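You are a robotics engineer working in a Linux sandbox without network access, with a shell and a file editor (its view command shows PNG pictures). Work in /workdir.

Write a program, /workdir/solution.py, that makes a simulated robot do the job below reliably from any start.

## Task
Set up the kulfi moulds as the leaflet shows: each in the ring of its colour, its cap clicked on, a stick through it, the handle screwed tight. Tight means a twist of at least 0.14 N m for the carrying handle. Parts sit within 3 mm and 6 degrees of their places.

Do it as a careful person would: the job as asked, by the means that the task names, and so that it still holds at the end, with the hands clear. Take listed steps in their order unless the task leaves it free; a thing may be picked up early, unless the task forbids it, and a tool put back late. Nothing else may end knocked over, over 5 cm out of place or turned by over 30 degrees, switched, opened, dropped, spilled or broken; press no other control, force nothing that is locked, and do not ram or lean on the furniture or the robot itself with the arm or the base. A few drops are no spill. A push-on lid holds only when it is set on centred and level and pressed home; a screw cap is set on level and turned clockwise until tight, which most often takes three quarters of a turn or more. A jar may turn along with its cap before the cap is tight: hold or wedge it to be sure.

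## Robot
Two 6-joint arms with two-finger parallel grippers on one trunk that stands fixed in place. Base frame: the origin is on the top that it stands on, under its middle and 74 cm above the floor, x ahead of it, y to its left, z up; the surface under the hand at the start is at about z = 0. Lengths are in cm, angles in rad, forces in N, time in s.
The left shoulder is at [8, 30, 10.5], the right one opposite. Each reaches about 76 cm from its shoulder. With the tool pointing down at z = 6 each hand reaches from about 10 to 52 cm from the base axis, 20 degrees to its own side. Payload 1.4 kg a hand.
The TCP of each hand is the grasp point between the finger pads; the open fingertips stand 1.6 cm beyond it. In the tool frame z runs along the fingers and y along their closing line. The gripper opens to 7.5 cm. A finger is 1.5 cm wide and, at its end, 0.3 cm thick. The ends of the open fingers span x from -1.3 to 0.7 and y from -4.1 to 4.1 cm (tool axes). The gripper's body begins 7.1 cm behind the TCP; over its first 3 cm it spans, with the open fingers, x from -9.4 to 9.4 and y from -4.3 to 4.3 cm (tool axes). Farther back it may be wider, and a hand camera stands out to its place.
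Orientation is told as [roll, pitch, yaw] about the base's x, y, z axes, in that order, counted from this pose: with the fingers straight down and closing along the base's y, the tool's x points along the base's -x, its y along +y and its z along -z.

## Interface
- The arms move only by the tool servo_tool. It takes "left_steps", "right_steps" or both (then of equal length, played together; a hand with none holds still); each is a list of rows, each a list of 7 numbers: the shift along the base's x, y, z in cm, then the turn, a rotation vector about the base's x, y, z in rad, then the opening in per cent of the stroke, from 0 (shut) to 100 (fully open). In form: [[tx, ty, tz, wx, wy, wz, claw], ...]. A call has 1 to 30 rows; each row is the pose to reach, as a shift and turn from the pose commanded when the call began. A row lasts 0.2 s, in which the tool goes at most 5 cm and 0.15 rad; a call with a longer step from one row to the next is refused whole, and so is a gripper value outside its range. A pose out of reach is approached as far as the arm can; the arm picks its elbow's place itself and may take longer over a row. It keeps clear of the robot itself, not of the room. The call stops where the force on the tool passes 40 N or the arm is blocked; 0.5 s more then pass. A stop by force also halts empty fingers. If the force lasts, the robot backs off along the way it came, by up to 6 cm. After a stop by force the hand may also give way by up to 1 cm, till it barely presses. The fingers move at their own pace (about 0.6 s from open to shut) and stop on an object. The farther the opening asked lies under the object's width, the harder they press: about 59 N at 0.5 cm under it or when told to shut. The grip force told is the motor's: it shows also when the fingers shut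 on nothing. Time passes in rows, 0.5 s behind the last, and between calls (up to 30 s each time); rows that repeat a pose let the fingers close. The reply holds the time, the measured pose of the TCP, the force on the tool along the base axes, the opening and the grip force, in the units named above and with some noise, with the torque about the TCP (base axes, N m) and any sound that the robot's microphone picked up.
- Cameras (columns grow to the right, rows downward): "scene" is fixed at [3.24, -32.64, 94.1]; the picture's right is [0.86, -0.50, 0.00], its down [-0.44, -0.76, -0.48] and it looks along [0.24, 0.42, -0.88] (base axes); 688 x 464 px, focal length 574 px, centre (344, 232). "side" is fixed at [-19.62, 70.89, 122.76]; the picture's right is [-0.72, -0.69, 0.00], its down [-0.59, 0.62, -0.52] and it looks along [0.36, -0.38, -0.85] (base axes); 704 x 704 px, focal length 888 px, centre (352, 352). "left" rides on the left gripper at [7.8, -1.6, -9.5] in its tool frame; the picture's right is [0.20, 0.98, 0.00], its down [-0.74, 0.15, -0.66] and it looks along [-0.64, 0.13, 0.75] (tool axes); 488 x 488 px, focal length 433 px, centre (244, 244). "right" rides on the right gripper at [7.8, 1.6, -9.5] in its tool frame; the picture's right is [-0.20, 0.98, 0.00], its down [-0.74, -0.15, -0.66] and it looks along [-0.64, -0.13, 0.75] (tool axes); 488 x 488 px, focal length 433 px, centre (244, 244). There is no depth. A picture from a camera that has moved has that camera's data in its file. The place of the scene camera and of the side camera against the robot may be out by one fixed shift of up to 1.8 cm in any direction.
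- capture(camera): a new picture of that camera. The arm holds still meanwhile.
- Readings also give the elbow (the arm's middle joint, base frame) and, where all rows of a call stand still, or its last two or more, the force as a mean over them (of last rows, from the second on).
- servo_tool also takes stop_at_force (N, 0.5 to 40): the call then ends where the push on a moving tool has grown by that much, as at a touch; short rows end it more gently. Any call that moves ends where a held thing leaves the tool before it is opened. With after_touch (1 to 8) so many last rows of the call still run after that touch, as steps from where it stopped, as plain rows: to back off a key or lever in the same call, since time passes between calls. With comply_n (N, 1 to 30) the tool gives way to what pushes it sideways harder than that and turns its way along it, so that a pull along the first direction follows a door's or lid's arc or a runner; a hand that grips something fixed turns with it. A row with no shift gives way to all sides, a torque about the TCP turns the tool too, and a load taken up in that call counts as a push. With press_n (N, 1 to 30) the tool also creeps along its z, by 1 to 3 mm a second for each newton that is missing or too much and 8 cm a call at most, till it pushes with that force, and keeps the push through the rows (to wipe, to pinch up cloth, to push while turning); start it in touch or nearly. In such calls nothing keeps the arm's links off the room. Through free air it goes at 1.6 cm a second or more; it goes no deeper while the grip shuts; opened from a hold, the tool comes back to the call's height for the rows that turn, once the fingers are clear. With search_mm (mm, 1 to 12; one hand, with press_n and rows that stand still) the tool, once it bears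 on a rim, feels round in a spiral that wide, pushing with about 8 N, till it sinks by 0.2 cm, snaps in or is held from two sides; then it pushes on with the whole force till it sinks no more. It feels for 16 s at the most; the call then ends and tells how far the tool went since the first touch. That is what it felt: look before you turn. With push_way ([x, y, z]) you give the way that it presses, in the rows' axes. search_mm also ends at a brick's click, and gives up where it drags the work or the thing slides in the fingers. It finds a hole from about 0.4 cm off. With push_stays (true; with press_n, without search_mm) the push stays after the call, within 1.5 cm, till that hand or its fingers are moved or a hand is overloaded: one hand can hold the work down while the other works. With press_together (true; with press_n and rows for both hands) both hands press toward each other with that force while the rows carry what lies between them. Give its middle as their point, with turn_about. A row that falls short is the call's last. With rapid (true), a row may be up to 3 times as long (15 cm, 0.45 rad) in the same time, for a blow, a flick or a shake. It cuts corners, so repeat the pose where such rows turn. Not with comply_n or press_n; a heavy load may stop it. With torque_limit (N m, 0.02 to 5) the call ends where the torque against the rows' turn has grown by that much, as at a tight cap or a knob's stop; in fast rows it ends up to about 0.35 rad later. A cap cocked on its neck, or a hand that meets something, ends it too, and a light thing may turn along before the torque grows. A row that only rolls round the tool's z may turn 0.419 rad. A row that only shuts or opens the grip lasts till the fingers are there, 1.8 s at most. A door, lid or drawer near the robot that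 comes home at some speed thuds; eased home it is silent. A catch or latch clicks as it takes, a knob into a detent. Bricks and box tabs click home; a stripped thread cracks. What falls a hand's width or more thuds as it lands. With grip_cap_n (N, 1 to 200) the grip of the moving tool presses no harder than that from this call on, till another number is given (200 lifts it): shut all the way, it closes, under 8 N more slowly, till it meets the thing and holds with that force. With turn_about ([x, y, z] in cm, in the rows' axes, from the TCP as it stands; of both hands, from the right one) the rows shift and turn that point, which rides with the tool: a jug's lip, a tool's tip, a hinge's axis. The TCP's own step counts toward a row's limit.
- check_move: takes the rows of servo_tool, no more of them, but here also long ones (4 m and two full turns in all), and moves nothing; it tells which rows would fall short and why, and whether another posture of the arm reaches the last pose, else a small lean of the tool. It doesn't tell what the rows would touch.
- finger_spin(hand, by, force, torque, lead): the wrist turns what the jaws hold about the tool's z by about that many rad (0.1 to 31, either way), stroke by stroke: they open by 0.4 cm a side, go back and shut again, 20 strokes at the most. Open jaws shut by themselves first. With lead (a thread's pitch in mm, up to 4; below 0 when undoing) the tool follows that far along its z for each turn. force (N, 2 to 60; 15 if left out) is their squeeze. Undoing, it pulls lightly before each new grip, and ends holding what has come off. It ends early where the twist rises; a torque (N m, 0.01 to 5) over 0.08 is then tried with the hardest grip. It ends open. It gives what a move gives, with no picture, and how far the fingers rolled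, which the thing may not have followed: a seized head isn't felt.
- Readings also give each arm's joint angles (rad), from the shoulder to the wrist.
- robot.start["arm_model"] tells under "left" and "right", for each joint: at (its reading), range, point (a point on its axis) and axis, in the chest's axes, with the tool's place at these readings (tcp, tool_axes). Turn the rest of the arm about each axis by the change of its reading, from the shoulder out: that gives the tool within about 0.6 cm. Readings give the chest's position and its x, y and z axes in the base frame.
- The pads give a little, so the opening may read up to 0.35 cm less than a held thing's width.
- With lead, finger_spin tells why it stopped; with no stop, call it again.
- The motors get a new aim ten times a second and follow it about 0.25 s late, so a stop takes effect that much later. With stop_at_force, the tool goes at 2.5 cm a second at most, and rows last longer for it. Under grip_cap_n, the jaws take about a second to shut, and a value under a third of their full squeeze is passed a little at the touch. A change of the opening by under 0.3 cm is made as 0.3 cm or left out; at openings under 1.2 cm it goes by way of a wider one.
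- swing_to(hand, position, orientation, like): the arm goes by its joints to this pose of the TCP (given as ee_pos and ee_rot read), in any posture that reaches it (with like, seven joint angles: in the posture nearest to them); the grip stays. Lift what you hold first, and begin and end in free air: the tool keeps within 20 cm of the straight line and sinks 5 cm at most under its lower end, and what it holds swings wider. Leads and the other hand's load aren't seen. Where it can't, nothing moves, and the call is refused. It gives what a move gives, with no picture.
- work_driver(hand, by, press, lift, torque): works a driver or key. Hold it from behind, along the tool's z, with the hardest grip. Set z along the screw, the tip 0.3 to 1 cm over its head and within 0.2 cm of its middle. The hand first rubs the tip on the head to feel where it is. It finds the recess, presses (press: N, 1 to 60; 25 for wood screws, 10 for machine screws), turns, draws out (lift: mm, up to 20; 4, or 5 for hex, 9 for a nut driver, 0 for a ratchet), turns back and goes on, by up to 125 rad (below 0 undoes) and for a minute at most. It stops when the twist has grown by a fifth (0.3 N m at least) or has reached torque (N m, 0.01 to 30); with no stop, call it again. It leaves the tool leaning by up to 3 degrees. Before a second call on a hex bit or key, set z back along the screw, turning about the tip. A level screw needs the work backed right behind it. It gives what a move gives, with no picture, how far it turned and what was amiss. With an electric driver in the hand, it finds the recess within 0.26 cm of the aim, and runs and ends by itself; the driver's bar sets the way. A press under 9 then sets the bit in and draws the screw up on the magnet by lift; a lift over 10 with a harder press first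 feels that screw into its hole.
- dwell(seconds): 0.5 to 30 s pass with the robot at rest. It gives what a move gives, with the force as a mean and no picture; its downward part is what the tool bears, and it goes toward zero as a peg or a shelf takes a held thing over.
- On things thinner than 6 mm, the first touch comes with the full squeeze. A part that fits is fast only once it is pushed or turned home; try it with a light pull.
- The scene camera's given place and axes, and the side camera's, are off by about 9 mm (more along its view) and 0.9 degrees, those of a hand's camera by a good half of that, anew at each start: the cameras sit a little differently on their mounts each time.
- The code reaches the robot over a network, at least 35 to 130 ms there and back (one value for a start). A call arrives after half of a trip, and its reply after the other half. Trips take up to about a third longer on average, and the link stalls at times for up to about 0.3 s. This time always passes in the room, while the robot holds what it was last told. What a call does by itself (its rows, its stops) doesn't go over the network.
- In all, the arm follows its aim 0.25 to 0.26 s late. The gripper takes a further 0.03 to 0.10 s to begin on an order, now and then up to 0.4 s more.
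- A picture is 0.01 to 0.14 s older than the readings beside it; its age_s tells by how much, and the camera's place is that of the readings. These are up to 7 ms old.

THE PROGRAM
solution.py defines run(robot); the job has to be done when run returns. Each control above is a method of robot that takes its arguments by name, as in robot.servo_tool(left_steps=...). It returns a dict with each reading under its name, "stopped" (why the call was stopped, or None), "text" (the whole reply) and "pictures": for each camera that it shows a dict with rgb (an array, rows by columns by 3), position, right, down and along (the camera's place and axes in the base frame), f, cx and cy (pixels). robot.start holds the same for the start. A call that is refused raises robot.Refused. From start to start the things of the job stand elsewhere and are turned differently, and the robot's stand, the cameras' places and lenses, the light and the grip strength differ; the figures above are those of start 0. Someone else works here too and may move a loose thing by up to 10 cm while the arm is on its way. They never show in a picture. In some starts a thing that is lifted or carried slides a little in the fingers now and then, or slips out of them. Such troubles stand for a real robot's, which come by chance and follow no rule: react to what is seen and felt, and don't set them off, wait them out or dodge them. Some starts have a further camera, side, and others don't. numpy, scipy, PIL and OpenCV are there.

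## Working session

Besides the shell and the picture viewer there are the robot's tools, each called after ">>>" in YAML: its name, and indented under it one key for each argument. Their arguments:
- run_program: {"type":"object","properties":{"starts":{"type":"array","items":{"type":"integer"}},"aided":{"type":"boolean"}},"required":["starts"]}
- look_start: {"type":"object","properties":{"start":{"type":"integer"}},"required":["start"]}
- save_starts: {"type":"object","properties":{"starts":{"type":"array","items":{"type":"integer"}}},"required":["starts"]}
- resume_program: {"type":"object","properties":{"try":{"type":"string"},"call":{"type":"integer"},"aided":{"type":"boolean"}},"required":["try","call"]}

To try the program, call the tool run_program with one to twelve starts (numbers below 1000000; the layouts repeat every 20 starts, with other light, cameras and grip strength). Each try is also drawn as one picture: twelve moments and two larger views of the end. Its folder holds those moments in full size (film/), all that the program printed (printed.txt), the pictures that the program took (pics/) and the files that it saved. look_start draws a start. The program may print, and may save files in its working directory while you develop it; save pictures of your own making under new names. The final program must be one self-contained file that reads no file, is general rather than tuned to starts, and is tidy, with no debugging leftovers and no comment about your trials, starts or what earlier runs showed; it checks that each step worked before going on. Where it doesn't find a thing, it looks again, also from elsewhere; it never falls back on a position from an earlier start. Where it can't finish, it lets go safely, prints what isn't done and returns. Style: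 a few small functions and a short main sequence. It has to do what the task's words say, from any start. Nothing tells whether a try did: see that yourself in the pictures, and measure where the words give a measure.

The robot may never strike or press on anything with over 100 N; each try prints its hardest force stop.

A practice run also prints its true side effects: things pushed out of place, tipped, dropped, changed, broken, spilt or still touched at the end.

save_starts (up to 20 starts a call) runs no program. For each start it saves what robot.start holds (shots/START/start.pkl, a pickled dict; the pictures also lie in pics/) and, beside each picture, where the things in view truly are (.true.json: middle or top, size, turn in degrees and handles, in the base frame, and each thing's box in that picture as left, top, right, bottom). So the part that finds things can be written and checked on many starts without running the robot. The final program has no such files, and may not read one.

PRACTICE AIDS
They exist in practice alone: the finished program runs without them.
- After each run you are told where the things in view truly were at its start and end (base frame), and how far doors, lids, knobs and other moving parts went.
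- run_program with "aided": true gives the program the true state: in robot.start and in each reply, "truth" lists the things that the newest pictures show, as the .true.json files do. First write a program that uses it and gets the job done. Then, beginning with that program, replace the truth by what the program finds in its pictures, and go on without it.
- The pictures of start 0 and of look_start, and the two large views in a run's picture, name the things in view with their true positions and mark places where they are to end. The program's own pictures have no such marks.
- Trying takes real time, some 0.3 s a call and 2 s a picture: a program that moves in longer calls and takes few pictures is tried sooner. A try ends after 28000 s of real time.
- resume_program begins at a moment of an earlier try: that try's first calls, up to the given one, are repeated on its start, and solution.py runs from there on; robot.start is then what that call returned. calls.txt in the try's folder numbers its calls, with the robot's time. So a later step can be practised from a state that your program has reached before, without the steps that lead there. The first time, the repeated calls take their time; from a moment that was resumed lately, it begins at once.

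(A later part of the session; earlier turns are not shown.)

```bash
cd /workdir && cat src/40_vision.py src/45_eyes.py
```

```text
# ---------------------------------------------------------------- pictures

def camera_pose(picture):
    pose = shift(picture["position"])
    pose[:3, :3] = Rotation.from_matrix(np.array([picture["right"], picture["down"], picture["along"]]).T).as_matrix()
    return pose


def sample(image, uv, mode=cv2.INTER_LINEAR):
    """The image at pixel places; 0 outside it."""
    flat = uv.reshape(-1, 2).astype(np.float32)
    rows = np.pad(flat, ((0, 256 - len(flat) % 256), (0, 0))).reshape(-1, 256, 2)
    values = cv2.remap(image, rows, None, mode).reshape((-1,) + image.shape[2:])
    return values[:len(flat)].reshape(uv.shape[:-1] + image.shape[2:])


COLOURS = ["pink", "blue", "orange", "white", "yellow", "green"]     # the rings' order, counter-clockwise
SHADES = {  # lines in the plane of log(red / green) and log(blue / green), counted from the grey of the fingers
    "pink": [(0.12, 0.22), (0.5, 0.3), (0.8, 0.42), (0.55, 0.1)], "blue": [(-0.22, 0.38), (-0.9, 0.85)],
    "orange": [(0.36, -0.18), (0.55, -0.65), (0.75, -1.4), (1.1, -0.5)], "white": [(-0.06, 0.14), (0, 0), (0.07, -0.08)],
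    "yellow": [(0, -0.55), (0.2, -0.9), (0.25, -2.2)], "green": [(-0.42, -0.28), (-1, -0.85), (-0.45, -0.7)],
    "wood": [(0.09, -0.17), (0.2, -0.32), (0.32, -0.45)], "table": [(-0.2, 0.04), (-0.145, 0), (-0.1, -0.12)], "red": [(0.72, -0.03), (1.1, -0.03)]}


def shade_table():
    cells = grid(np.arange(-125, 125), np.arange(-125, 125)) * 0.02
    gaps = np.array([np.min([np.linalg.norm(cells - p, axis=1) for a, b in zip(line, line[1:]) for p in np.linspace(a, b, 12)], 0) for line in SHADES.values()])
    odds = np.exp((gaps.min(0) - gaps) / 0.025)
    return dict(zip(SHADES, (odds / odds.sum(0)).astype(np.float32)))


SHADE_TABLE = shade_table()


def chroma(rgb):
    logs = np.log(rgb + np.float32(10))
    return logs[..., ::2] - logs[..., 1:2]


class View:
    """A picture, the pose of its camera, and the part of it that nothing known hides."""

    def __init__(self, picture, pose, grey=0):
        self.picture, self.rgb, self.pose, self.f = picture, np.asarray(picture["rgb"]), pose, picture["f"]
        self.centre = np.array([picture["cx"], picture["cy"]]) - 0.5
        self.image = cv2.GaussianBlur(500 * (self.rgb + np.float32(4))**0.7, (0, 0), 0.85).astype(np.uint16)
        self.grey, self.free = grey, np.pad(np.ones(np.array(self.rgb.shape[:2]) - 4, np.uint8), 2)

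    def pixels(self, points):
        local = (points - pos(self.pose)) @ self.pose[:3, :3]
        return self.centre + self.f * local[..., :2] / np.maximum(local[..., 2:], 0.3)

    @cached_property
    def cells(self):
        """Each pixel's place in the SHADE_TABLE; glare on wood counts as wood."""
        smooth = cv2.blur(self.rgb.astype(np.float32), (3, 3))
        cells = np.clip((chroma(smooth) - self.grey) / 0.02 + 125.5, 0, 249).astype(int) @ [250, 1]
        glare = (SHADE_TABLE["table"][cells] > 0.5) & (smooth[..., 0] > 240) & (smooth[..., 2] < 235)
        return np.where(glare, SHADE_TABLE["wood"].argmax(), cells).astype(np.uint16)

    @cached_property
    def upright_lines(self):
        """How strongly each pixel lies on a thin upright line, from 0 to 255."""
        rays = np.dstack([(np.dstack(np.indices(self.free.shape)[::-1]) - self.centre) / self.f, np.ones_like(self.free)])
        along = unit(self.pose[2, :2] - rays[..., :2] * self.pose[2, 2]).astype(np.float32)[..., None]
        down, right = np.gradient(self.image / np.float32(100), axis=(0, 1))
        lines = np.linalg.norm(right * along[:, :, 1] - down * along[:, :, 0], axis=2) - np.linalg.norm(right * along[:, :, 0] + down * along[:, :, 1], axis=2)
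        return (255 * np.tanh(cv2.GaussianBlur(lines, (0, 0), 2.5).clip(0) / 5)).astype(np.uint8)

    @cached_property
    def thin_lines(self):
        """How strongly each pixel lies on a thin light or dark line, from 0 to 255."""
        closed, opened = (cv2.morphologyEx(self.image, way, np.ones((13, 13))).astype(np.float32) for way in (cv2.MORPH_CLOSE, cv2.MORPH_OPEN))
        lines = np.maximum(closed - self.image, self.image - opened).max(-1) / closed.max(-1)
        return (255 * np.tanh((cv2.GaussianBlur(lines, (0, 0), 1.5) - 0.065).clip(0) / 0.025)).astype(np.uint8)

    def tint(self, name, uv):
        """How well pixels match one of the SHADES, of which white takes in all greys, or black, an upright line or a thin line of wood."""
        if name == "black":
            light = self.image[::8, ::8][self.free[::8, ::8] > 0].max(-1)
            return self.tint("white", uv) * (3.2 - 4 / np.median(np.r_[light, 1]) * sample(self.image, uv).max(-1)).clip(0, 1)
        if name == "thin wood":
            return self.tint("wood", uv) * sample(self.thin_lines, uv) / 255
        return sample(self.upright_lines, uv) / 255 if name == "upright" else SHADE_TABLE[name][sample(self.cells, uv, cv2.INTER_NEAREST)]

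    def tinted(self, *names):
        """This view with nothing in it but the match to some shades."""
        view = copy.copy(self)
        view.image = 6000 * cv2.GaussianBlur(sum(SHADE_TABLE[name] for name in names)[self.cells], (0, 0), 1.5)[..., None]
        return view

    def without(self, solids, margin=3):
        """This view with convex solids, each given by points, blanked out."""
        view = copy.copy(self)
        view.free = self.free.copy()
        for points in solids:
            points = points[(points - pos(self.pose)) @ self.pose[:3, 2] > 1]
            if len(points) > 2:
                hull = cv2.convexHull(self.pixels(points).round().astype(np.int32))
                cv2.fillConvexPoly(view.free, hull, 0)
                cv2.polylines(view.free, [hull], True, 0, 2 * margin + 1)
        return view

    def edges(self, points, tangents, reach, slip=0):
        """For points of an outline: how far off the best edge lies (px), its strength, whether it is in sight, and the way searched."""
        uv = self.pixels(points)
        along = unit(self.pixels(points + 0.01 * tangents) - uv)
        across = along[:, ::-1] * [1, -1]
        steps = np.arange(-reach - 1.5, reach + 1.6, 0.5)
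        lines = (uv + slip)[:, None] + across[:, None] * steps[:, None]
        profile = sum(sample(self.image, lines + k * along[:, None]) / np.float32(300) for k in (-1.5, 0, 1.5))
        clear = sample(self.free, lines) > 0
        slope = np.linalg.norm(profile[:, 4:] - profile[:, :-4], axis=2)
        before, here, after, steps = slope[:, :-2], slope[:, 1:-1], slope[:, 2:], steps[3:-3]
        strength = (here >= before) * (here > after) * (clear[:, 6:] & clear[:, :-6]) * here**2 / (here**2 + 36)
        best = np.arange(len(uv)), (strength * here**0.25 * np.exp(-0.7 * (steps / reach)**2)).argmax(1)
        fine = 0.25 * (before - after)[best] / np.minimum((before + after - 2 * here)[best], -1e-3)
        seen = clear[:, clear.shape[1] // 2]
        return steps[best[1]] + np.clip(fine, -0.5, 0.5), strength[best] * seen, seen, across


def circle(radius, height, n=0):
    """Points and tangents of a circle about the z axis."""
    angles = np.linspace(0, 2 * np.pi, n or 14 + int(10 * radius), endpoint=False)
    c, s = np.cos(angles), np.sin(angles)
    return np.stack([np.c_[radius * c, radius * s, height + 0 * c], np.c_[-s, c, 0 * c]])


def segment(a, b, n=0):
    """Points and tangents of a straight edge."""
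    a, b = np.asarray(a, float), np.asarray(b, float)
    n = n or 2 + int(np.linalg.norm(b - a) / 0.4)
    return np.stack([a + np.linspace(0, 1, n + 2)[1:-1, None] * (b - a), np.tile(unit(b - a), (n, 1))])


class Turned:
    """A thing made of cones (radius, height, radius, height) along its z axis, and the circles on it that show as edges.

    A circle is (radius, height), or with two more numbers the arc that faces the eye by at least and at most so much.
    """

    def __init__(self, cones, circles):
        self.cones = np.reshape(cones, (-1, 4))
        lines = [circle(r, h) for r, h, *_ in circles]
        self.circles = np.concatenate(lines, 1)
        self.facing = np.vstack([np.tile(c[2:] or (-1, 1), (line.shape[1], 1)) for c, line in zip(circles, lines)])
        self.length = max(c[1] for c in circles)
        low = self.cones[:, 1].min(initial=self.length)
        self.core, self.size = np.outer(low + np.array([0.2, 0.55, 0.9]) * (self.length - low), UP), 0.55 * self.length + 1.5
        self.sight = np.linspace(0.05, 1, 20)**2 * (self.length + 3) + 0.1
        self.flesh = np.vstack([self.core] + [circle(0.6 * (a + share * (b - a)), low + share * (high - low), 6)[0]
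                                              for a, low, b, high in self.cones for share in np.linspace(0, 1, 4 + int(high - low))[1:-1]])

    def solids(self, pose):
        cuts = [np.linspace(cone[:2], cone[2:], 2 + int(abs(cone[2] - cone[0]) > 0.7)) for cone in self.cones]
        return [Solid(pose @ shift((low + high) / 2 * UP), (0, 0, (high - low) / 2), max(a, b)) for cut in cuts for (a, low), (b, high) in zip(cut, cut[1:])]

    @property
    def silhouette(self):
        shape = copy.copy(self)
        shape.sight = np.r_[self.sight, -self.sight]
        return shape

    def inside(self, points, margin=0.0):
        x, y, z = np.moveaxis(points, -1, 0)
        within = [(abs(z - (low + high) / 2) < (high - low) / 2 + margin) & (np.hypot(x, y) < np.interp(z, [low, high], [a, b]) + margin)
                  for a, low, b, high in self.cones]
        return np.any(within + [z > np.inf], 0)

    def outline(self, eye):
        facing = (unit(self.circles[0] * [1, 1, 0]) * unit(eye - self.circles[0] * UP)).sum(1)
        lines = [self.circles[:, (facing >= self.facing[:, 0]) & (facing <= self.facing[:, 1])]]
        for a, low, b, high in self.cones:
            cosine = (a + (b - a) * (eye[2] - low) / (high - low)) / np.hypot(*eye[:2])
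            if abs(cosine) < 1 and high - low > 0.5:
                for angle in np.arctan2(eye[1], eye[0]) + np.array([-1, 1]) * np.arccos(cosine):
                    lines.append(segment([a, 0, low], [b, 0, high]) @ turn(2, -angle)[:3, :3])
        lines = np.concatenate(lines, 1)
        return lines[:, ~self.inside(lines[0][:, None] + unit(eye - lines[0])[:, None] * self.sight[:, None], -0.015).any(1)]


class Group:
    """Shapes at fixed places, which hide one another."""

    def __init__(self, shapes, places):
        self.members = list(zip(shapes, np.array(places, float)))
        self.core, self.size = shapes[0].core, np.linalg.norm(places, axis=1).max() + 1

    def inside(self, points, margin=0.0):
        return np.any([shape.inside(points - place, margin) for shape, place in self.members], 0)

    def outline(self, eye):
        lines = np.concatenate([shape.outline(eye - place) + [[place], [0 * place]] for shape, place in self.members], 1)
        return lines[:, ~self.inside(lines[0][:, None] + unit(eye - lines[0])[:, None] * np.linspace(0.3, 3.3, 16)[:, None]**2, -0.03).any(1)]


class Edged:
    """A thing with a fixed outline."""

    def __init__(self, lines):
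        self.lines = np.concatenate(lines, 1)

    def outline(self, eye):
        return self.lines


class Slab(Edged):
    """A flat rectangle at some height."""

    def __init__(self, half, top):
        corners = np.array([[1, 1, 1], [-1, 1, 1], [-1, -1, 1], [1, -1, 1], [1, 1, 1]]) * [*half, top]
        super().__init__([segment(a, b, 30) for a, b in zip(corners, corners[1:])])
        self.half, self.core, self.size = np.array(half), top * UP[None], np.hypot(*half)

    def inside(self, points, margin=0.0):
        return (abs(points[..., :2]) < self.half + margin).all(-1)


class Fit:
    """The pose of a shape that best matches the edges in some views.

    slack: how far it may lie from the guess, along and about the base's axes. slip: how far a view may be off (px).
    support: the share of its outline in sight that has an edge. seen: how many points of the outline are in sight.
    """

    def __init__(self, shape, guess, views, slack, reaches=(8, 6, 4, 3, 2, 2), slip=0.01, start=None):
        prior = np.r_[slack, np.full(2 * len(views), slip)]**-2.0
        x = self.x = np.zeros(len(prior)) if start is None else start.copy()
        for reach in reaches:
            self.pose = nudged(guess, x)
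            slopes, offsets, strengths, seen = map(np.concatenate, zip(*[self.measure(shape, views, k, reach, x) for k in range(len(views))]))
            step, scale = np.zeros(len(x)), reach
            for _ in range(5):
                weights = strengths / (1 + ((offsets - slopes @ step) / scale)**2)**2 / (0.25 * reach)**2
                information = slopes.T @ (slopes * weights[:, None]) + np.diag(prior)
                step = np.linalg.solve(information, slopes.T @ (weights * offsets) - prior * x)
                scale = max(0.75 * scale, 0.45 * reach)
            x += step
        self.pose = nudged(guess, x)
        self.spread = np.linalg.inv(information)[:6, :6]
        self.seen = seen.sum()
        self.support = (strengths * np.exp(-0.5 * (offsets - slopes @ step)**2)).sum() / max(self.seen, 1)

    def measure(self, shape, views, k, reach, x):
        view = views[k]
        points, tangents = shape.outline(pos(inv(self.pose) @ view.pose)) @ self.pose[:3, :3].T
        offsets, strengths, seen, across = view.edges(points + pos(self.pose), tangents, reach, x[6 + 2 * k:8 + 2 * k])
        moved = view.pixels(points + pos(self.pose) + 1e-3 * np.eye(4, 3)[:, None])
        pull = ((moved[:3] - moved[3]) * across).sum(-1).T / 1e-3
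        slopes = np.zeros((len(points), len(x)))
        slopes[:, :3], slopes[:, 3:6], slopes[:, 6 + 2 * k:8 + 2 * k] = pull, np.cross(points, pull), across
        return slopes, offsets, strengths, seen


# ---------------------------------------------------------------- hand cameras

# One finger, in the tool frame; y counts outward from its pad.
FINGER_CORNERS = np.array([[-5.19, 0.23, -3.74], [-0.69, -0.025, 1.36], [0.5, 0.035, 1.625], [0.65, 0.27, 1.55], [0.65, 0.76, -1.21], [0.67, 2.41, -5.2]])
FINGER_SECTIONS = np.array([[[x, y, z] for x, z in ends for y in (0, thick)] for ends, thick in [
    ([(0.66, 1.62), (-0.7, 1.62)], 0.27), ([(0.66, -1.2), (-2.95, -1.2)], 0.77), ([(0.7, -6), (-7, -6)], 2.9)]])
HOME = np.array([0, 0.44, 1.33, 1.38, 0, 0])    # the posture at which the readings of the tool's place are right


def hand_solids(width):
    fingers = [(FINGER_SECTIONS[i:i + 2].reshape(-1, 3) + [0, width / 2, 0]) * [1, side, 1] for i in (0, 1) for side in (1, -1)]
    return fingers + [grid([-5, 0.9], [-4.5, 4.5], [-7])]


def fit_fingers(view, width):
    """Fits the dark outline of the open fingers to a view whose pose is in the tool frame."""
    corners = [((FINGER_CORNERS + [0, width / 2, 0]) * [1, side, 1])[::side] for side in (1, -1)]
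    points, tangents = np.concatenate([segment(a, b) for line in corners for a, b in zip(line, line[1:])], 1)
    across = unit(view.pixels(points + 0.01 * tangents) - view.pixels(points))[:, ::-1] * [4, -4]
    light = cv2.GaussianBlur(np.log(view.rgb.max(2) + np.float32(12)), (0, 0), 1.5)
    shifts = grid(np.arange(-1.8, 1.9, 0.15), np.arange(-1.8, 1.9, 0.15), np.arange(-1.8, 1.9, 0.3))
    uv = view.pixels(points + shifts[:, None])
    contrast = np.tanh(2 * (sample(light, uv + across) - sample(light, uv - across))) * ((uv > 5) & (uv < len(light) - 6)).all(-1)
    guess = shift(pos(view.pose) + shifts[abs(contrast.mean(1)).argmax()])
    return Fit(Edged([np.stack([points - pos(view.pose), tangents])]), guess, [view], [0.5] * 3 + [0.5 * DEG] * 3, (6, 4, 3, 2, 2, 2))


class HandCamera:
    def __init__(self, arm):
        picture = arm.robot.start["pictures"][arm.side]
        self.arm = arm
        self.told = inv(forward(arm.nominal, arm.q)) @ camera_pose(picture)
        self.fingers = fit_fingers(View(picture, self.told), arm.width)
        self.mount = shift(pos(self.told)) @ inv(self.fingers.pose) @ self.told
        fingers = View(picture, self.mount).without(hand_solids(arm.width), 0)
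        self.grey = np.median(chroma(fingers.rgb[fingers.free == 0]), 0)

    def view(self, picture, width):
        q = inverse(self.arm.nominal, camera_pose(picture) @ inv(self.told))
        view = View(picture, self.mount, self.grey).without(hand_solids(width))
        view.q, view.pose = q, self.arm.forward(q) @ self.mount
        return view

    def calibrate(self, sightings, stand, slack):
        """Finds the arm's base and joint offsets and the camera's mount from (view, fit) pairs of the stand.

        Returns the stand's pose, which may lie by slack (cm) from the one given, and each sighting's misfit.
        """
        arm, q = self.arm, np.array([view.q for view, _ in sightings] + [HOME])
        cameras, seen = np.array([view.pose for view, _ in sightings]), np.array([fit.pose for _, fit in sightings])
        weights = inv(np.linalg.cholesky([2 * fit.spread + np.diag([0.05] * 3 + [0.002] * 3)**2 for _, fit in sightings]))
        mount_spread = np.linalg.cholesky(3 * self.fingers.spread)
        scales = np.r_[np.array([0.5, 0.7, 1.2, 2.5, 1.5, 2.3]) * DEG, 1, 1, 1, 0.3 * DEG, 0.4 * DEG, slack, slack, slack / 7]

        def misfit(x):
            offset, base, place = np.split(x[6:] * scales, [6, 11])
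            arm.offset, arm.base = offset, nudged(arm.nominal, np.r_[base, 0] - [0, 0, 0, 0, 0.8 * DEG, 0])
            self.mount = shift(pos(self.told)) @ inv(nudged(self.fingers.pose, mount_spread @ x[:6])) @ self.told
            tools, pose = arm.forward(q), nudged(stand, [*place[:2], 0, 0, 0, place[2]])
            errors = weights @ difference(seen, cameras @ inv(tools[:-1] @ self.mount) @ pose)[..., None]
            return np.r_[errors.ravel(), (pos(tools[-1]) - pos(forward(arm.nominal, HOME))) / 0.3, x], pose

        x = np.zeros(6 + len(scales))
        for round_ in range(9):
            errors, _ = misfit(x)
            sizes = np.linalg.norm(errors[:6 * len(seen)].reshape(-1, 6), axis=1)
            trust = np.r_[np.repeat(1 / np.hypot(1, sizes / max(5, 1.5 * np.median(sizes)))**(1 + (round_ > 3)), 6), np.ones(3 + len(x))]
            slopes = np.array([misfit(x + step)[0] - errors for step in 1e-4 * np.eye(len(x))]).T / 1e-4
            x -= np.linalg.lstsq(trust[:, None] * slopes, trust * errors, rcond=None)[0]
        return misfit(x)[1], sizes


def table_grey(view):
    """The chroma of a neutral grey in a fixed camera, judged by the green table."""
    uv = view.pixels(grid(np.arange(5, 50), np.arange(-30, 60), [0]))
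    shades = chroma(sample(view.rgb, uv)[sample(view.free, uv) > 0])
    return np.median(shades[shades[:, 0] < np.percentile(shades[:, 0], 30)], 0) + [0.15, 0]
```

```bash
cd /workdir && cat src/50_things.py src/60_scene.py
```

```text
# ---------------------------------------------------------------- shapes

MOULD = Turned([(1.19, 0, 2.19, 7.67), (2.19, 7.67, 2.19, 8.8)], [(1.19, 0), (2.19, 8.8), (2.045, 8.8)])
CAP = Turned([(2.52, 0, 2.52, 1.01), (0.84, 1, 0.84, 1.89)], [(2.52, 0), (2.52, 1.01), (0.84, 1.03), (0.84, 1.89), (0.55, 1.89)])
STICK = Turned([(0.3, 0, 0.3, 13.5)], [(0.3, 0), (0.3, 13.5)])
STICK_IN_HOLDER = Turned([(0.3, 3.5, 0.3, 13.5)], [(0.38, 3.5), (0.3, 13.5)])
HANDLE = Turned([(0.98, 0, 0.98, 1.27), (0.98, 1.27, 0.41, 1.84), (0.41, 1.84, 0.41, 9.8), (0.5, 9.8, 1.57, 10.1), (1.57, 10.1, 1.57, 11.8), (1.57, 11.8, 1.12, 12.1)],
                [(0.98, 0), (0.98, 1.27), (1.57, 10.1), (1.57, 11.8, -1, 0), (1.12, 12.1)])
KNOB = Turned([(1.57, 10.1, 1.57, 12.1)], [(1.57, 12.1)])
RING = Turned([], [(2.74, 5, -1, 0.12), (2.74, 4.9, 0.12, 1), (1.96, 5, 0.4, 1), (1.82, 4.6, -1, 0.1)])
RING_EDGE = Turned([], [(2.74, 5)])
PLATE = Turned([], [(10, 4.85, -1, 0.2)])
RING_PLACES = pos(turn(2, np.arange(6) * 60 * DEG) @ shift([7, 0, 0]))
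HOLDER_PLACES = grid([-2, 2], [-5, 0, 5], [0.9])
SHAFT = Turned([(0.3, 4, 0.3, 13.5)], [(0.3, 13.5)])
BOARD = Slab((14.5, 11), 0.9)
LEAFLET, LEAFLET_LEAN = Slab((9.5, 21), 0.2), 28 * DEG


def headings(step, most=180):
    return turn(2, np.arange(-most, most + (most < 180), step) * DEG)


def leaning(tilt, height, step=360):
    """Poses of a thing that leans by tilt toward each heading, with its foot at that height."""
    return list(shift(height * UP) @ headings(step) @ turn(1, tilt * DEG))


# ---------------------------------------------------------------- finding things

class Overhead:
    """What some views show of a part of the table, as maps at chosen heights."""

    CELL = 0.5

    def __init__(self, views, low, high):
        axes = [np.arange(a, b, self.CELL) for a, b in zip(low[:2], high[:2])]
        self.views, self.places = views, grid(*axes, [0]).reshape(len(axes[0]), -1, 3)
        self.bounds, self.maps = (low, high), {}

    def map(self, shade, z):
        """The weighted votes for a shade, and the weights."""
        if (shade, z) not in self.maps:
            shades, points = list(SHADES) if shade in SHADES else [shade], self.places.reshape(-1, 3) + z * UP
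            votes = np.zeros((len(points), len(shades) + 1), np.float32)
            for view in self.views:
                uv = view.pixels(points)
                seen = np.flatnonzero(sample(view.free, uv))
                weights = (view.f / 13 / np.linalg.norm(points[seen] - pos(view.pose), axis=-1)).clip(0, 1.3)**2
                votes[seen] += np.transpose([view.tint(name, uv[seen]) * weights for name in shades] + [weights])
            self.maps.update({(name, z): votes[:, [k, -1]].reshape(len(self.places), -1, 2).copy() for k, name in enumerate(shades)})
        return self.maps[shade, z]

    def share(self, shade, cuts):
        """For each place, the share of the shade under masks, given as (height, mask), that are centred on it."""
        votes = sum(cv2.filter2D(self.map(shade, z), -1, mask.astype(np.float32), borderType=cv2.BORDER_CONSTANT) for z, mask in cuts)
        return votes[..., 0] / (votes[..., 1] + 0.08 * sum(mask.sum() for _, mask in cuts) + 1e-6)

    def window(self, radius):
        steps = np.arange(-round(radius / self.CELL), round(radius / self.CELL) + 1) * self.CELL
        return grid(steps, steps, [0]).reshape(len(steps), -1, 3)

    def likely(self, shape, shade, rests, count=1, allowed=1):
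        """The poses at which the shade best fills the shape and not its surroundings."""
        rests = np.array([shift(-apply(rest, shape.core).mean(0) * [1, 1, 0]) @ rest for rest in rests])
        scores, window = [], self.window(shape.size + 1.6)
        for rest in rests:
            heights = np.round(2 * apply(rest, shape.core)[:, 2]) / 2
            cuts = [(z, apply(inv(rest), window + z * UP)) for z in (heights if np.ptp(heights) > 2 else heights[len(heights) // 2:][:1])]
            inner = self.share(shade, [(z, shape.inside(points, 0.1)) for z, points in cuts])
            inner += 0.7 * self.share("black", [(z, KNOB.inside(points, 0.1)) for z, points in cuts]) - 0.4 if shape is HANDLE else 0
            scores.append(inner - 0.8 * self.share(shade, [(z, shape.inside(points, 1.6) & ~shape.inside(points, 0.5)) for z, points in cuts]))
        scores, poses, alike = np.array(scores) * allowed, [], rests[:, :3, 2] @ rests[:, :3, 2].T > 0.85
        while len(poses) < count and scores.max() > 0.15:
            k, i, j = np.unravel_index(scores.argmax(), scores.shape)
            poses.append(shift(self.places[i, j]) @ rests[k])
            near = np.linalg.norm(self.places - self.places[i, j], axis=-1) < max(3, shape.size - 5)
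            scores[:, near] *= 0.75 * ~alike[k, :, None]
        return poses

    def stand(self, tops):
        """The stand's likeliest pose and its score, from the circles (height, inner radius, outer radius) in which each ring's colour shows."""
        radii, turns, scores = np.linalg.norm(self.window(5), axis=-1), headings(3), 0
        for shade, place, circles in zip(COLOURS, RING_PLACES, tops):
            if shade != "white":
                match = self.share(shade, [(z, (radii >= inner) & (radii < outer)) for z, inner, outer in circles])
                match -= self.share(shade, [(z, abs(radii - outer - 1.3) < 0.6) for z, _, outer in circles])
                steps = np.round(apply(turns, place[None])[:, 0, :2] / self.CELL).astype(int) + 14
                scores += np.array([np.pad(match.clip(0), 14)[i:, j:][:match.shape[0], :match.shape[1]] for i, j in steps])
        k, i, j = np.unravel_index(scores.argmax(), scores.shape)
        return shift(self.places[i, j]) @ turns[k], scores.max()


def filling(view, shape, shade, pose):
    """How much of the shape is in sight, and how much of that has the shade."""
    uv = view.pixels(apply(pose, shape.flesh))
    free = sample(view.free, uv)
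    return free.mean(), ((view.tint(shade, uv) * free).sum() + 0.2) / (free.sum() + 0.5)


def refine(shape, shade, guess, views, slack, slip=1.5):
    """Fits a thing of one shade in the views that show it best. Its merit says how well it fits."""
    scales = [view.f / np.linalg.norm(pos(guess) - pos(view.pose)) for view in views]
    worth = [np.prod(filling(view, shape, shade, guess)) * scale for view, scale in zip(views, scales)]
    best = [k for k in np.argsort(worth)[::-1][:4] if worth[k] >= 0.3 * max(worth)]
    views, slip = [views[k] for k in best], slip if len(best) > 1 else 0.01
    reaches = np.round(max(scales[best[0]] / 13, 1) * np.array([12, 8, 5, 4]))
    rough = shade in SHADES and Fit(shape.silhouette, guess, [view.tinted(shade) for view in views], np.multiply(slack, [1, 1, 0.15, 0.2, 0.2, 1]), reaches, slip)
    fit = Fit(shape, guess, views, slack, (5, 4, 3, 2, 2), slip, rough.x if rough else None)
    fit.merit = fit.support * np.mean([filling(view, shape, shade, fit.pose)[1] for view in views]) * fit.seen / (fit.seen + 20)
    if shape is STICK:
        fit.merit *= 1.25
    if shape is HANDLE:
        fit.merit *= (0.6 + np.mean([filling(view, KNOB, "black", fit.pose)[1] for view in views])) * fit.seen / (fit.seen + 60)
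    return fit


def look_closely(shape, shade, guess, views, slack):
    """Fits a thing that lies within a centimetre of a guess in near views."""
    steps = grid(*[0.35 * np.arange(-int(room / 0.35), int(room / 0.35) + 1) for room in slack[:3]])
    starts = [np.r_[step, np.zeros(3 + 2 * len(views))] for step in steps[np.linalg.norm(steps / slack[:3], axis=1) < 1.01]]
    fits = [Fit(shape, guess, views, slack, (8, 6, 4, 3, 2, 2), start=start) for start in starts]
    fits += [refine(shape, shade, guess, views, slack)] if len(views) == 1 else []
    for fit in fits:
        fit.filled = np.mean([filling(view, shape, shade, fit.pose)[1] for view in views])
    return max(fits, key=lambda fit: fit.support * (1 + fit.filled) * fit.seen / (fit.seen + 20) * np.exp(-0.02 * np.sum((fit.x[:6] / slack)**2)))


# ---------------------------------------------------------------- the parts and the scene

def grip_poses(heights, tilts, depth=0.0, skews=(0,)):
    """Tool poses in a part's frame: the point of its axis at each height lies by depth beyond the TCP."""
    return np.array([shift(height * UP) @ hand_pose(0, tilt * DEG) @ shift([0.2, 0, -depth]) @ turn(2, skew * DEG)
                     for height, tilt, skew in grid(heights, tilts, skews)])


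def either_way(*tilts):
    return np.r_[tilts, np.negative(tilts)]


def axis_balls(*balls):
    return np.array([[0, 0, height, radius] for height, radius in balls], float)


class Part:
    """A loose part. Its pose has its foot for origin and its axis for z.

    shape, top: all of it, and what shows once it is home. rests: how it may lie about. balls: the room it takes in the hand.
    Heights of its foot: entry, where it meets its seat; seat, where the hand lets go; rest, where it ends.
    It is lined up by gap over its entry, to within play; a thin part takes both hands' cameras for that.
    It is best held by a hand that leans by best_tilt, and pressed home by one that leans by no more than most_tilt.
    """

    lift, opening, thin, tight, most_tilt = 5.5, FULL_OPENING, False, True, 180

    def __init__(self, shade, ring=None):
        self.shade, self.ring = shade, ring
        self.pose, self.done, self.failed_tools = None, False, ()

    def __str__(self):
        return type(self).__name__.lower() if self.ring is None else f"{COLOURS[self.ring]} {type(self).__name__.lower()}"

    @property
    def lying(self):
        return self.pose[2, 2] < 0.6

    @property
    def middle(self):
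        return pos(self.pose @ shift(self.shape.length / 2 * UP))

    def grips(self, goal):
        """The grips that serve to take it to a goal on the table, or home if there is none."""
        if self.lying and goal is not None and goal[2, 2] < 0.6:
            return self.turning_grips
        return self.lying_grips if self.lying else self.standing_grips

    @property
    def shown(self):
        return self.top if self.done else self.shape

    def approach(self, tools):
        """From where the open hand comes in to these poses."""
        return 5 * unit(UP - tools[..., :3, 1] * tools[..., 2:3, 1])


class Mould(Part):
    shape, top = MOULD, Turned([(1.8, 4.7, 2.19, 7.67), (2.19, 7.67, 2.19, 8.8)], [(2.19, 8.8), (2.045, 8.8)])
    rests = leaning(0, 0.45) + leaning(83, 1.6, 18) + leaning(28, 0.8, 45)
    balls = axis_balls((1, 1.4), (3, 1.6), (5, 1.9), (7.3, 2.4))
    standing_grips = grip_poses([7.5], [5, 15, 25, 35, 45, -15, -30])
    lying_grips = grip_poses([7.2], either_way(48, 55, 62, 70, 83, 96, 110, 124), 0.2)
    turning_grips = grip_poses([7.2], either_way(70, 83, 96, 110), 0.2)
    widths, force, best_tilt = (3.7, 4.7), 15, 22
    entry, seat, rest, gap, play = 5.0, 0.7, 0.7, 0.8, 0.3


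class Cap(Part):
    shape = top = CAP
    rests = leaning(0, 0.45)
    balls = np.c_[circle(1.6, 0.6, 6)[0], np.full(6, 1.0)]
    standing_grips = lying_grips = turning_grips = grip_poses([0.62], [0, 7, 14, 20, 30, 40, 50, -12], 1.15)
    widths, force, best_tilt, most_tilt, opening = (4.6, 5.3), 40, 10, 20, 7.0
    entry, seat, rest, gap, play = 9.5, 8.7, 8.7, 1.6, 0.15


class Stick(Part):
    shape, top = STICK, Turned([(0.3, 9.7, 0.3, 13.5)], [(0.3, 13.5)])
    rests = leaning(90, 0.3, 5)[:36] + leaning(90, 1.2, 5)[:36]
    balls = axis_balls(*[(height, 0.4) for height in np.arange(0.3, 13.5, 1.6)])
    standing_grips = np.concatenate([grip_poses([height], [tilt], 0.6) for height, tilt in [(6.9, 22), (6.4, 30), (5.7, 38), (5.3, 46), (5.2, 54)]])
    lying_grips = grip_poses([4.5], either_way(48, 55, 62, 76, 90), 1.3)
    turning_grips = grip_poses([6.7], either_way(76, 90), 1.3)
    widths, force, best_tilt, opening, lift, thin = (0.25, 0.9), 40, 25, 3.0, 5.3, True
    entry, seat, rest, gap, play = 10.6, 7.6, 1.1, 0.7, 0.12

    @property
    def shown(self):
        return super().shown if self.done or self.lying else STICK_IN_HOLDER

    def approach(self, tools):
        return super().approach(tools) if self.lying else -4.5 * tools[..., :3, 2]


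class Handle(Part):
    shape = top = HANDLE
    rests = leaning(87, 1.4, 8)
    balls = axis_balls((0.8, 1.2), (3, 0.5), (5, 0.5), (7, 0.5), (9, 0.6), (11, 1.8))
    standing_grips = lying_grips = grip_poses([10.95], [52, 58, 64, 70], 0.7)
    turning_grips = np.concatenate([grip_poses([height], either_way(76, 90, 104), depth, (-18, 0, 18)) for height, depth in [(5, 1.1), (7.5, 1.1), (10.95, 1)]])
    widths, force, best_tilt, opening, thin, tight = (0.45, 3.4), 50, 58, 5.5, True, False
    entry, seat, rest, gap, play = 6.6, 5.9, 5.35, 0.7, 0.1


TABLE = Solid(shift([30, 0, -10.5]), (200, 200, 10))     # floors count half a centimetre low, so that fingertips may reach them


class Scene:
    """Where everything is, as far as it is known."""

    def __init__(self):
        self.moulds, self.caps = ([kind(shade, ring) for ring, shade in enumerate(COLOURS)] for kind in (Mould, Cap))
        self.sticks, self.handle = [Stick("wood") for _ in COLOURS], Handle("white")
        self.parts = self.moulds + self.caps + self.sticks + [self.handle]
        self.stand, self.boards, self.leaflet, self.holder, self.clutter, self.spots = None, [], [], [], [], None

    def overhang(self, points):
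        """How far points lie beyond the edge of the nearest board."""
        beyond = [np.moveaxis(abs(apply(board.back, points)) - board.half, -1, 0) for board in self.boards]
        return np.min([corner_gap(x, y) for x, y, _ in beyond] + [np.full(points.shape[:-1], 99)], 0)

    def floor(self, points):
        return 0.9 * (self.overhang(points) < 0)

    def things(self, *but):
        """The solids that stand on the table."""
        stand = [] if self.stand is None else [Solid(self.stand @ shift(2.5 * UP), (0, 0, 2.5), 10), Solid(self.stand @ shift(5.8 * UP), (0, 0, 0.8), 1)]
        return self.leaflet + self.holder + stand + [solid for part in self.parts if part.pose is not None and part not in but for solid in part.shape.solids(part.pose)]

    def solids(self, *but):
        return [TABLE] + POLE + self.boards + self.clutter + self.things(*but)

    def stacks(self, part):
        """The solids that the rings may hold by the time that a part is taken home."""
        kinds = [] if part.done else {Cap: [Mould, Cap], Handle: [Mould, Cap, Stick]}.get(type(part), [])
        return [solid for ring in range(len(COLOURS)) for kind in kinds for solid in kind.top.solids(self.home(ring, kind.rest))]

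    def stack(self, part):
        """The part, and the parts under it in its ring."""
        column = [] if part.ring is None or not (part.done or part.thin) else [self.moulds[part.ring], self.caps[part.ring]]
        return [part] + column[:self.parts.index(part) // len(COLOURS)]

    def move_stand(self, pose):
        for part in self.parts:
            if part.done:
                part.pose = level(pose) @ inv(self.stand) @ part.pose
        self.stand = level(pose)

    def note_home(self, part):
        part.done, part.pose = True, self.seat(part) @ shift(part.rest * UP)

    def under(self, part):
        return {Cap: self.moulds, Stick: self.caps}[type(part)][part.ring] if isinstance(part, (Cap, Stick)) else None

    def seat(self, part):
        """The frame, at table height, on whose axis a part belongs."""
        under = self.under(part)
        return under.pose @ shift(-under.rest * UP) if under else self.home(part.ring, 0)

    def home(self, ring, height):
        return shift(pos(self.stand @ shift(height * UP + (0 if ring is None else RING_PLACES[ring]))))

    @property
    def free_rings(self):
        return set(range(len(COLOURS))) - {stick.ring for stick in self.sticks if stick.done}

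    @property
    def tops(self):
        """The heights and radii at which each ring's colour shows from above."""
        return [[(5, 0, 2.8), (10, 0, 2.5) if cap.done else (9.5, 0, 2.2)] if mould.done else [(5, 1.8, 2.8)] for mould, cap in zip(self.moulds, self.caps)]

    def fit_stand(self, view, guess, slack=(1.5, 1.5, 2.5, 0.07, 0.07, 0.1)):
        """The stand, with the parts that it has got, in one view, from a guess that is right to about half a centimetre."""
        seated = [part for part in self.moulds + self.caps + self.sticks if part.done]
        tips = [pos(inv(self.stand) @ part.pose @ shift(part.shape.length * UP)) for part in seated]
        places = [*RING_PLACES, (0, 0, 0)] + [(x, y, part.rest) for part, (x, y, _) in zip(seated, tips)]
        scale = view.f / np.linalg.norm(pos(guess) - pos(view.pose))
        rough = Fit(Group([RING_EDGE] * 6 + [PLATE] + [part.top.silhouette for part in seated], places), guess,
                    [view.tinted("pink", "blue", "orange", "yellow", "green")], slack, np.round(scale * np.array([0.7, 0.6, 0.45]) + 1))
        shape = Group([RING] * 6 + [PLATE] + [part.top for part in seated], places)
        return max((Fit(shape, guess, [view], slack, (5, 4, 3, 3, 2, 2, 2), start=start) for start in (rough.x, None)), key=lambda fit: fit.support)

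    def unhidden(self, views, point, *but):
        """The views without the things that stand in front of a point."""
        solids = [solid for solid in self.things(*but) if solid.corners[:, 2].max() > point[2] - 1.5]
        for view in views:
            eye = pos(view.pose)
            sight = np.linspace(eye, point, 30)
            yield view.without([solid.corners for solid in solids
                                if np.linalg.norm((pos(solid.pose) - eye)[:2]) < np.linalg.norm((point - eye)[:2]) + 1 and solid.gap(sight).min() < 7])

    def bare(self, view, stick):
        """The view without other things and the boards' edges, which look much like a lying stick."""
        rims = [apply(board.pose, np.array([[1, 1, 1], [-1, 1, 1], [-1, -1, 1], [1, -1, 1], [1, 1, 1]]) * board.half) for board in self.boards]
        edges = [rod(a, b, 0.6) for rim in rims for a, b in zip(rim, rim[1:])]
        return view.without([solid.corners for solid in edges]).without([solid.corners for solid in self.clutter + self.things(stick)], 12)

    def resting(self, shape, guess):
        """The poses near a guess in which a shape may rest on the table or the boards."""
        if guess[2, 2] > 0.6 and shape in (MOULD, CAP):
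            foot, radius = pos(guess @ shift(0.6 * shape.length * UP)) * [1, 1, 0], shape.cones[0, 0]
            beyond, *slope = self.overhang(foot + 0.5 * np.eye(4, 3, -1))
            poses = [shift(foot + z * UP) for z, able in ((0.9, beyond < 0.7), (0, beyond > radius - 0.7)) if able]
            if shape is CAP and -0.7 < beyond < radius + 0.3:
                poses += [standing(foot + z * UP, unit(UP + rise * unit(slope - beyond))) for z, rise in ((0.6, 0.22), (0.9, 0.36))]
            return poses + ([guess] if guess[2, 2] < 0.99 else [])
        ends, poses = apply(guess, np.outer([0.05, 0.93], shape.length * UP)) * [1, 1, 0], []
        for pair in (ends, ends[::-1])[:1 + (shape is HANDLE)]:
            floors = np.maximum(self.floor(pair), self.floor(pair.mean(0)[None]) * (shape is STICK))
            foot, head = pair + np.outer(floors + [shape.cones[0, 0], shape.cones[:, 2].max()], UP)
            poses.append(standing(foot - 0.05 * shape.length * unit(head - foot), unit(head - foot)))
        return poses

    def lying_at(self, spot, shape):
        return [self.resting(shape, spot @ lying @ shift(-shape.length / 2 * UP))[0] for lying in leaning(90, 0, 45)]

    def search(self, part, overhead, count=3):
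        """The fit of a part that is best in the overhead's views, or None."""
        points, shade, fits = overhead.places + 1.5 * UP, part.shade, []
        allowed = (np.min([solid.gap(points) for solid in POLE + MOUNTS + self.things(part)], 0) > 0.5) * np.interp(points[..., 0], [-3, 3, 52, 62], [0.3, 1, 1, 0.3])
        if part.shape is STICK:
            overhead, shade = Overhead([self.bare(view, part) for view in overhead.views], *overhead.bounds), "thin wood"
        for guess in overhead.likely(part.shape, shade, part.rests, count, allowed):
            views = sorted(overhead.views, key=lambda view: -np.prod(filling(view, part.shape, part.shade, guess)) * view.f / np.linalg.norm(pos(view.pose) - pos(guess)))
            views = list(self.unhidden(views[:6], apply(guess, part.shape.core)[1], part))
            for pose in self.resting(part.shape, guess):
                loose = 0.04 if 1e-3 < abs(pose[2, 2]) < 0.999 else 0.003
                fits.append(refine(part.shape, shade, pose, views, (1.5, 1.5, 0.02, loose, loose, 0.2)))
        for fit in fits:
            middle = apply(fit.pose, part.shape.core)[1]
            fit.merit *= 0.6 if any(solid.gap(middle) < -1 for solid in self.clutter + MOUNTS) else 1
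            fit.merit *= 0.87 if part.shade == "white" and any(solid.gap(middle) < 3 for solid in self.leaflet) else 1
        return max(fits, key=lambda fit: fit.merit, default=None)

    def map_fixtures(self, overhead):
        """Finds the boards, the leaflet, the sticks in their holder, and whatever else takes up room."""
        def fitted(shape, shade, guess):
            return Fit(shape, guess, [view.tinted(shade) for view in overhead.views], (1, 1, 0.005, 1e-4, 1e-4, 0.05), (10, 7, 5, 4)).pose

        self.boards = [Solid(fitted(BOARD, "wood", guess), (*BOARD.half, 0.4)) for guess in overhead.likely(BOARD, "wood", headings(4, 12), 2)]
        beyond = overhead.places[..., 0] > pos(self.stand)[0] + 12
        for guess in overhead.likely(LEAFLET, "white", headings(4, 16), 1, beyond):
            edge = fitted(LEAFLET, "table", guess) @ shift([-LEAFLET.half[0], 0, 0])
            self.leaflet = [Solid(edge @ turn(1, LEAFLET_LEAN) @ shift([1, 0, 15]), (1, LEAFLET.half[1], 16)), Solid(edge @ shift([11, 0, 1]), (10, LEAFLET.half[1], 1))]
        self.map_holder(overhead)
        self.map_clutter(overhead)

    def map_holder(self, overhead):
        """Finds the holder by the sticks that may still stand in it, and notes those that do."""
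        places = {stick: place for stick, place in zip(self.sticks, HOLDER_PLACES) if not stick.done and (stick.pose is None or not stick.lying)}
        shafts, away = Group([SHAFT] * len(places), list(places.values())), np.linalg.norm(overhead.places - pos(self.stand), axis=-1)
        allowed = (away > 12) * (np.linalg.norm(overhead.places - pos(self.holder[0].pose), axis=-1) < 12 if self.holder else self.floor(overhead.places) > 0)
        for guess in overhead.likely(shafts, "upright", headings(3, 15), 1, allowed):
            fit = Fit(shafts, guess, overhead.views, (0.5, 0.5, 0.005, 1e-4, 1e-4, 0.05), (4, 3, 3, 2), 1.5)
            poses = {stick: shift(pos(fit.pose @ shift(place))) for stick, place in places.items()}
            there = [stick for stick in poses if not self.holder or Fit(SHAFT, poses[stick], overhead.views, (0.1, 0.1, 0.01, 0.01, 0.01, 0.01), (3, 2, 2), 1).support > 0.55]
            if there:
                self.holder = [Solid(fit.pose @ shift(2.2 * UP), (4, 7.5, 2.2))]
            for stick in there:
                stick.pose = poses[stick]

    def map_clutter(self, overhead):
        table, wood = overhead.map("table", 0.5), overhead.map("wood", 0.5)
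        seen, known = table[..., 1] > 0.1, np.min([solid.gap(overhead.places + 0.3 * UP) for solid in self.solids()[1:]], 0) < 1.5
        covered = cv2.morphologyEx((seen & ~known & (table[..., 0] < 0.3 * table[..., 1])).astype(np.uint8), cv2.MORPH_OPEN, np.ones((14, 14)))
        count, labels = cv2.connectedComponents(covered)
        self.clutter = []
        for label in range(1, count):
            middle, size, angle = cv2.minAreaRect(overhead.places[labels == label][:, :2].astype(np.float32))
            pose, half = shift([*middle, 0]) @ turn(2, angle * DEG), np.divide(size, 2)
            self.clutter += [Solid(pose, (*half, 2.5)), Solid(pose, (*half + 1, 11), least=0.4)]
        bare = seen & (table[..., 0] + wood[..., 0] > 0.6 * table[..., 1])
        self.spots = overhead.places[::4, ::4][cv2.blur(bare.astype(np.float32), (14, 14))[::4, ::4] > 0.95]

    def free_spots(self, part):
        """Poses for a part to stand in, on level ground, and how much room each has."""
        floors = self.floor(self.spots[:, None] + circle(3.5, 0, 12)[0])
        spots = (self.spots + floors[:, :1] * UP)[np.ptp(floors, axis=1) == 0]
        return shift(spots), np.min([solid.gap(spots + 1.5 * UP) for solid in POLE + self.clutter + self.things(part)], 0)
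```

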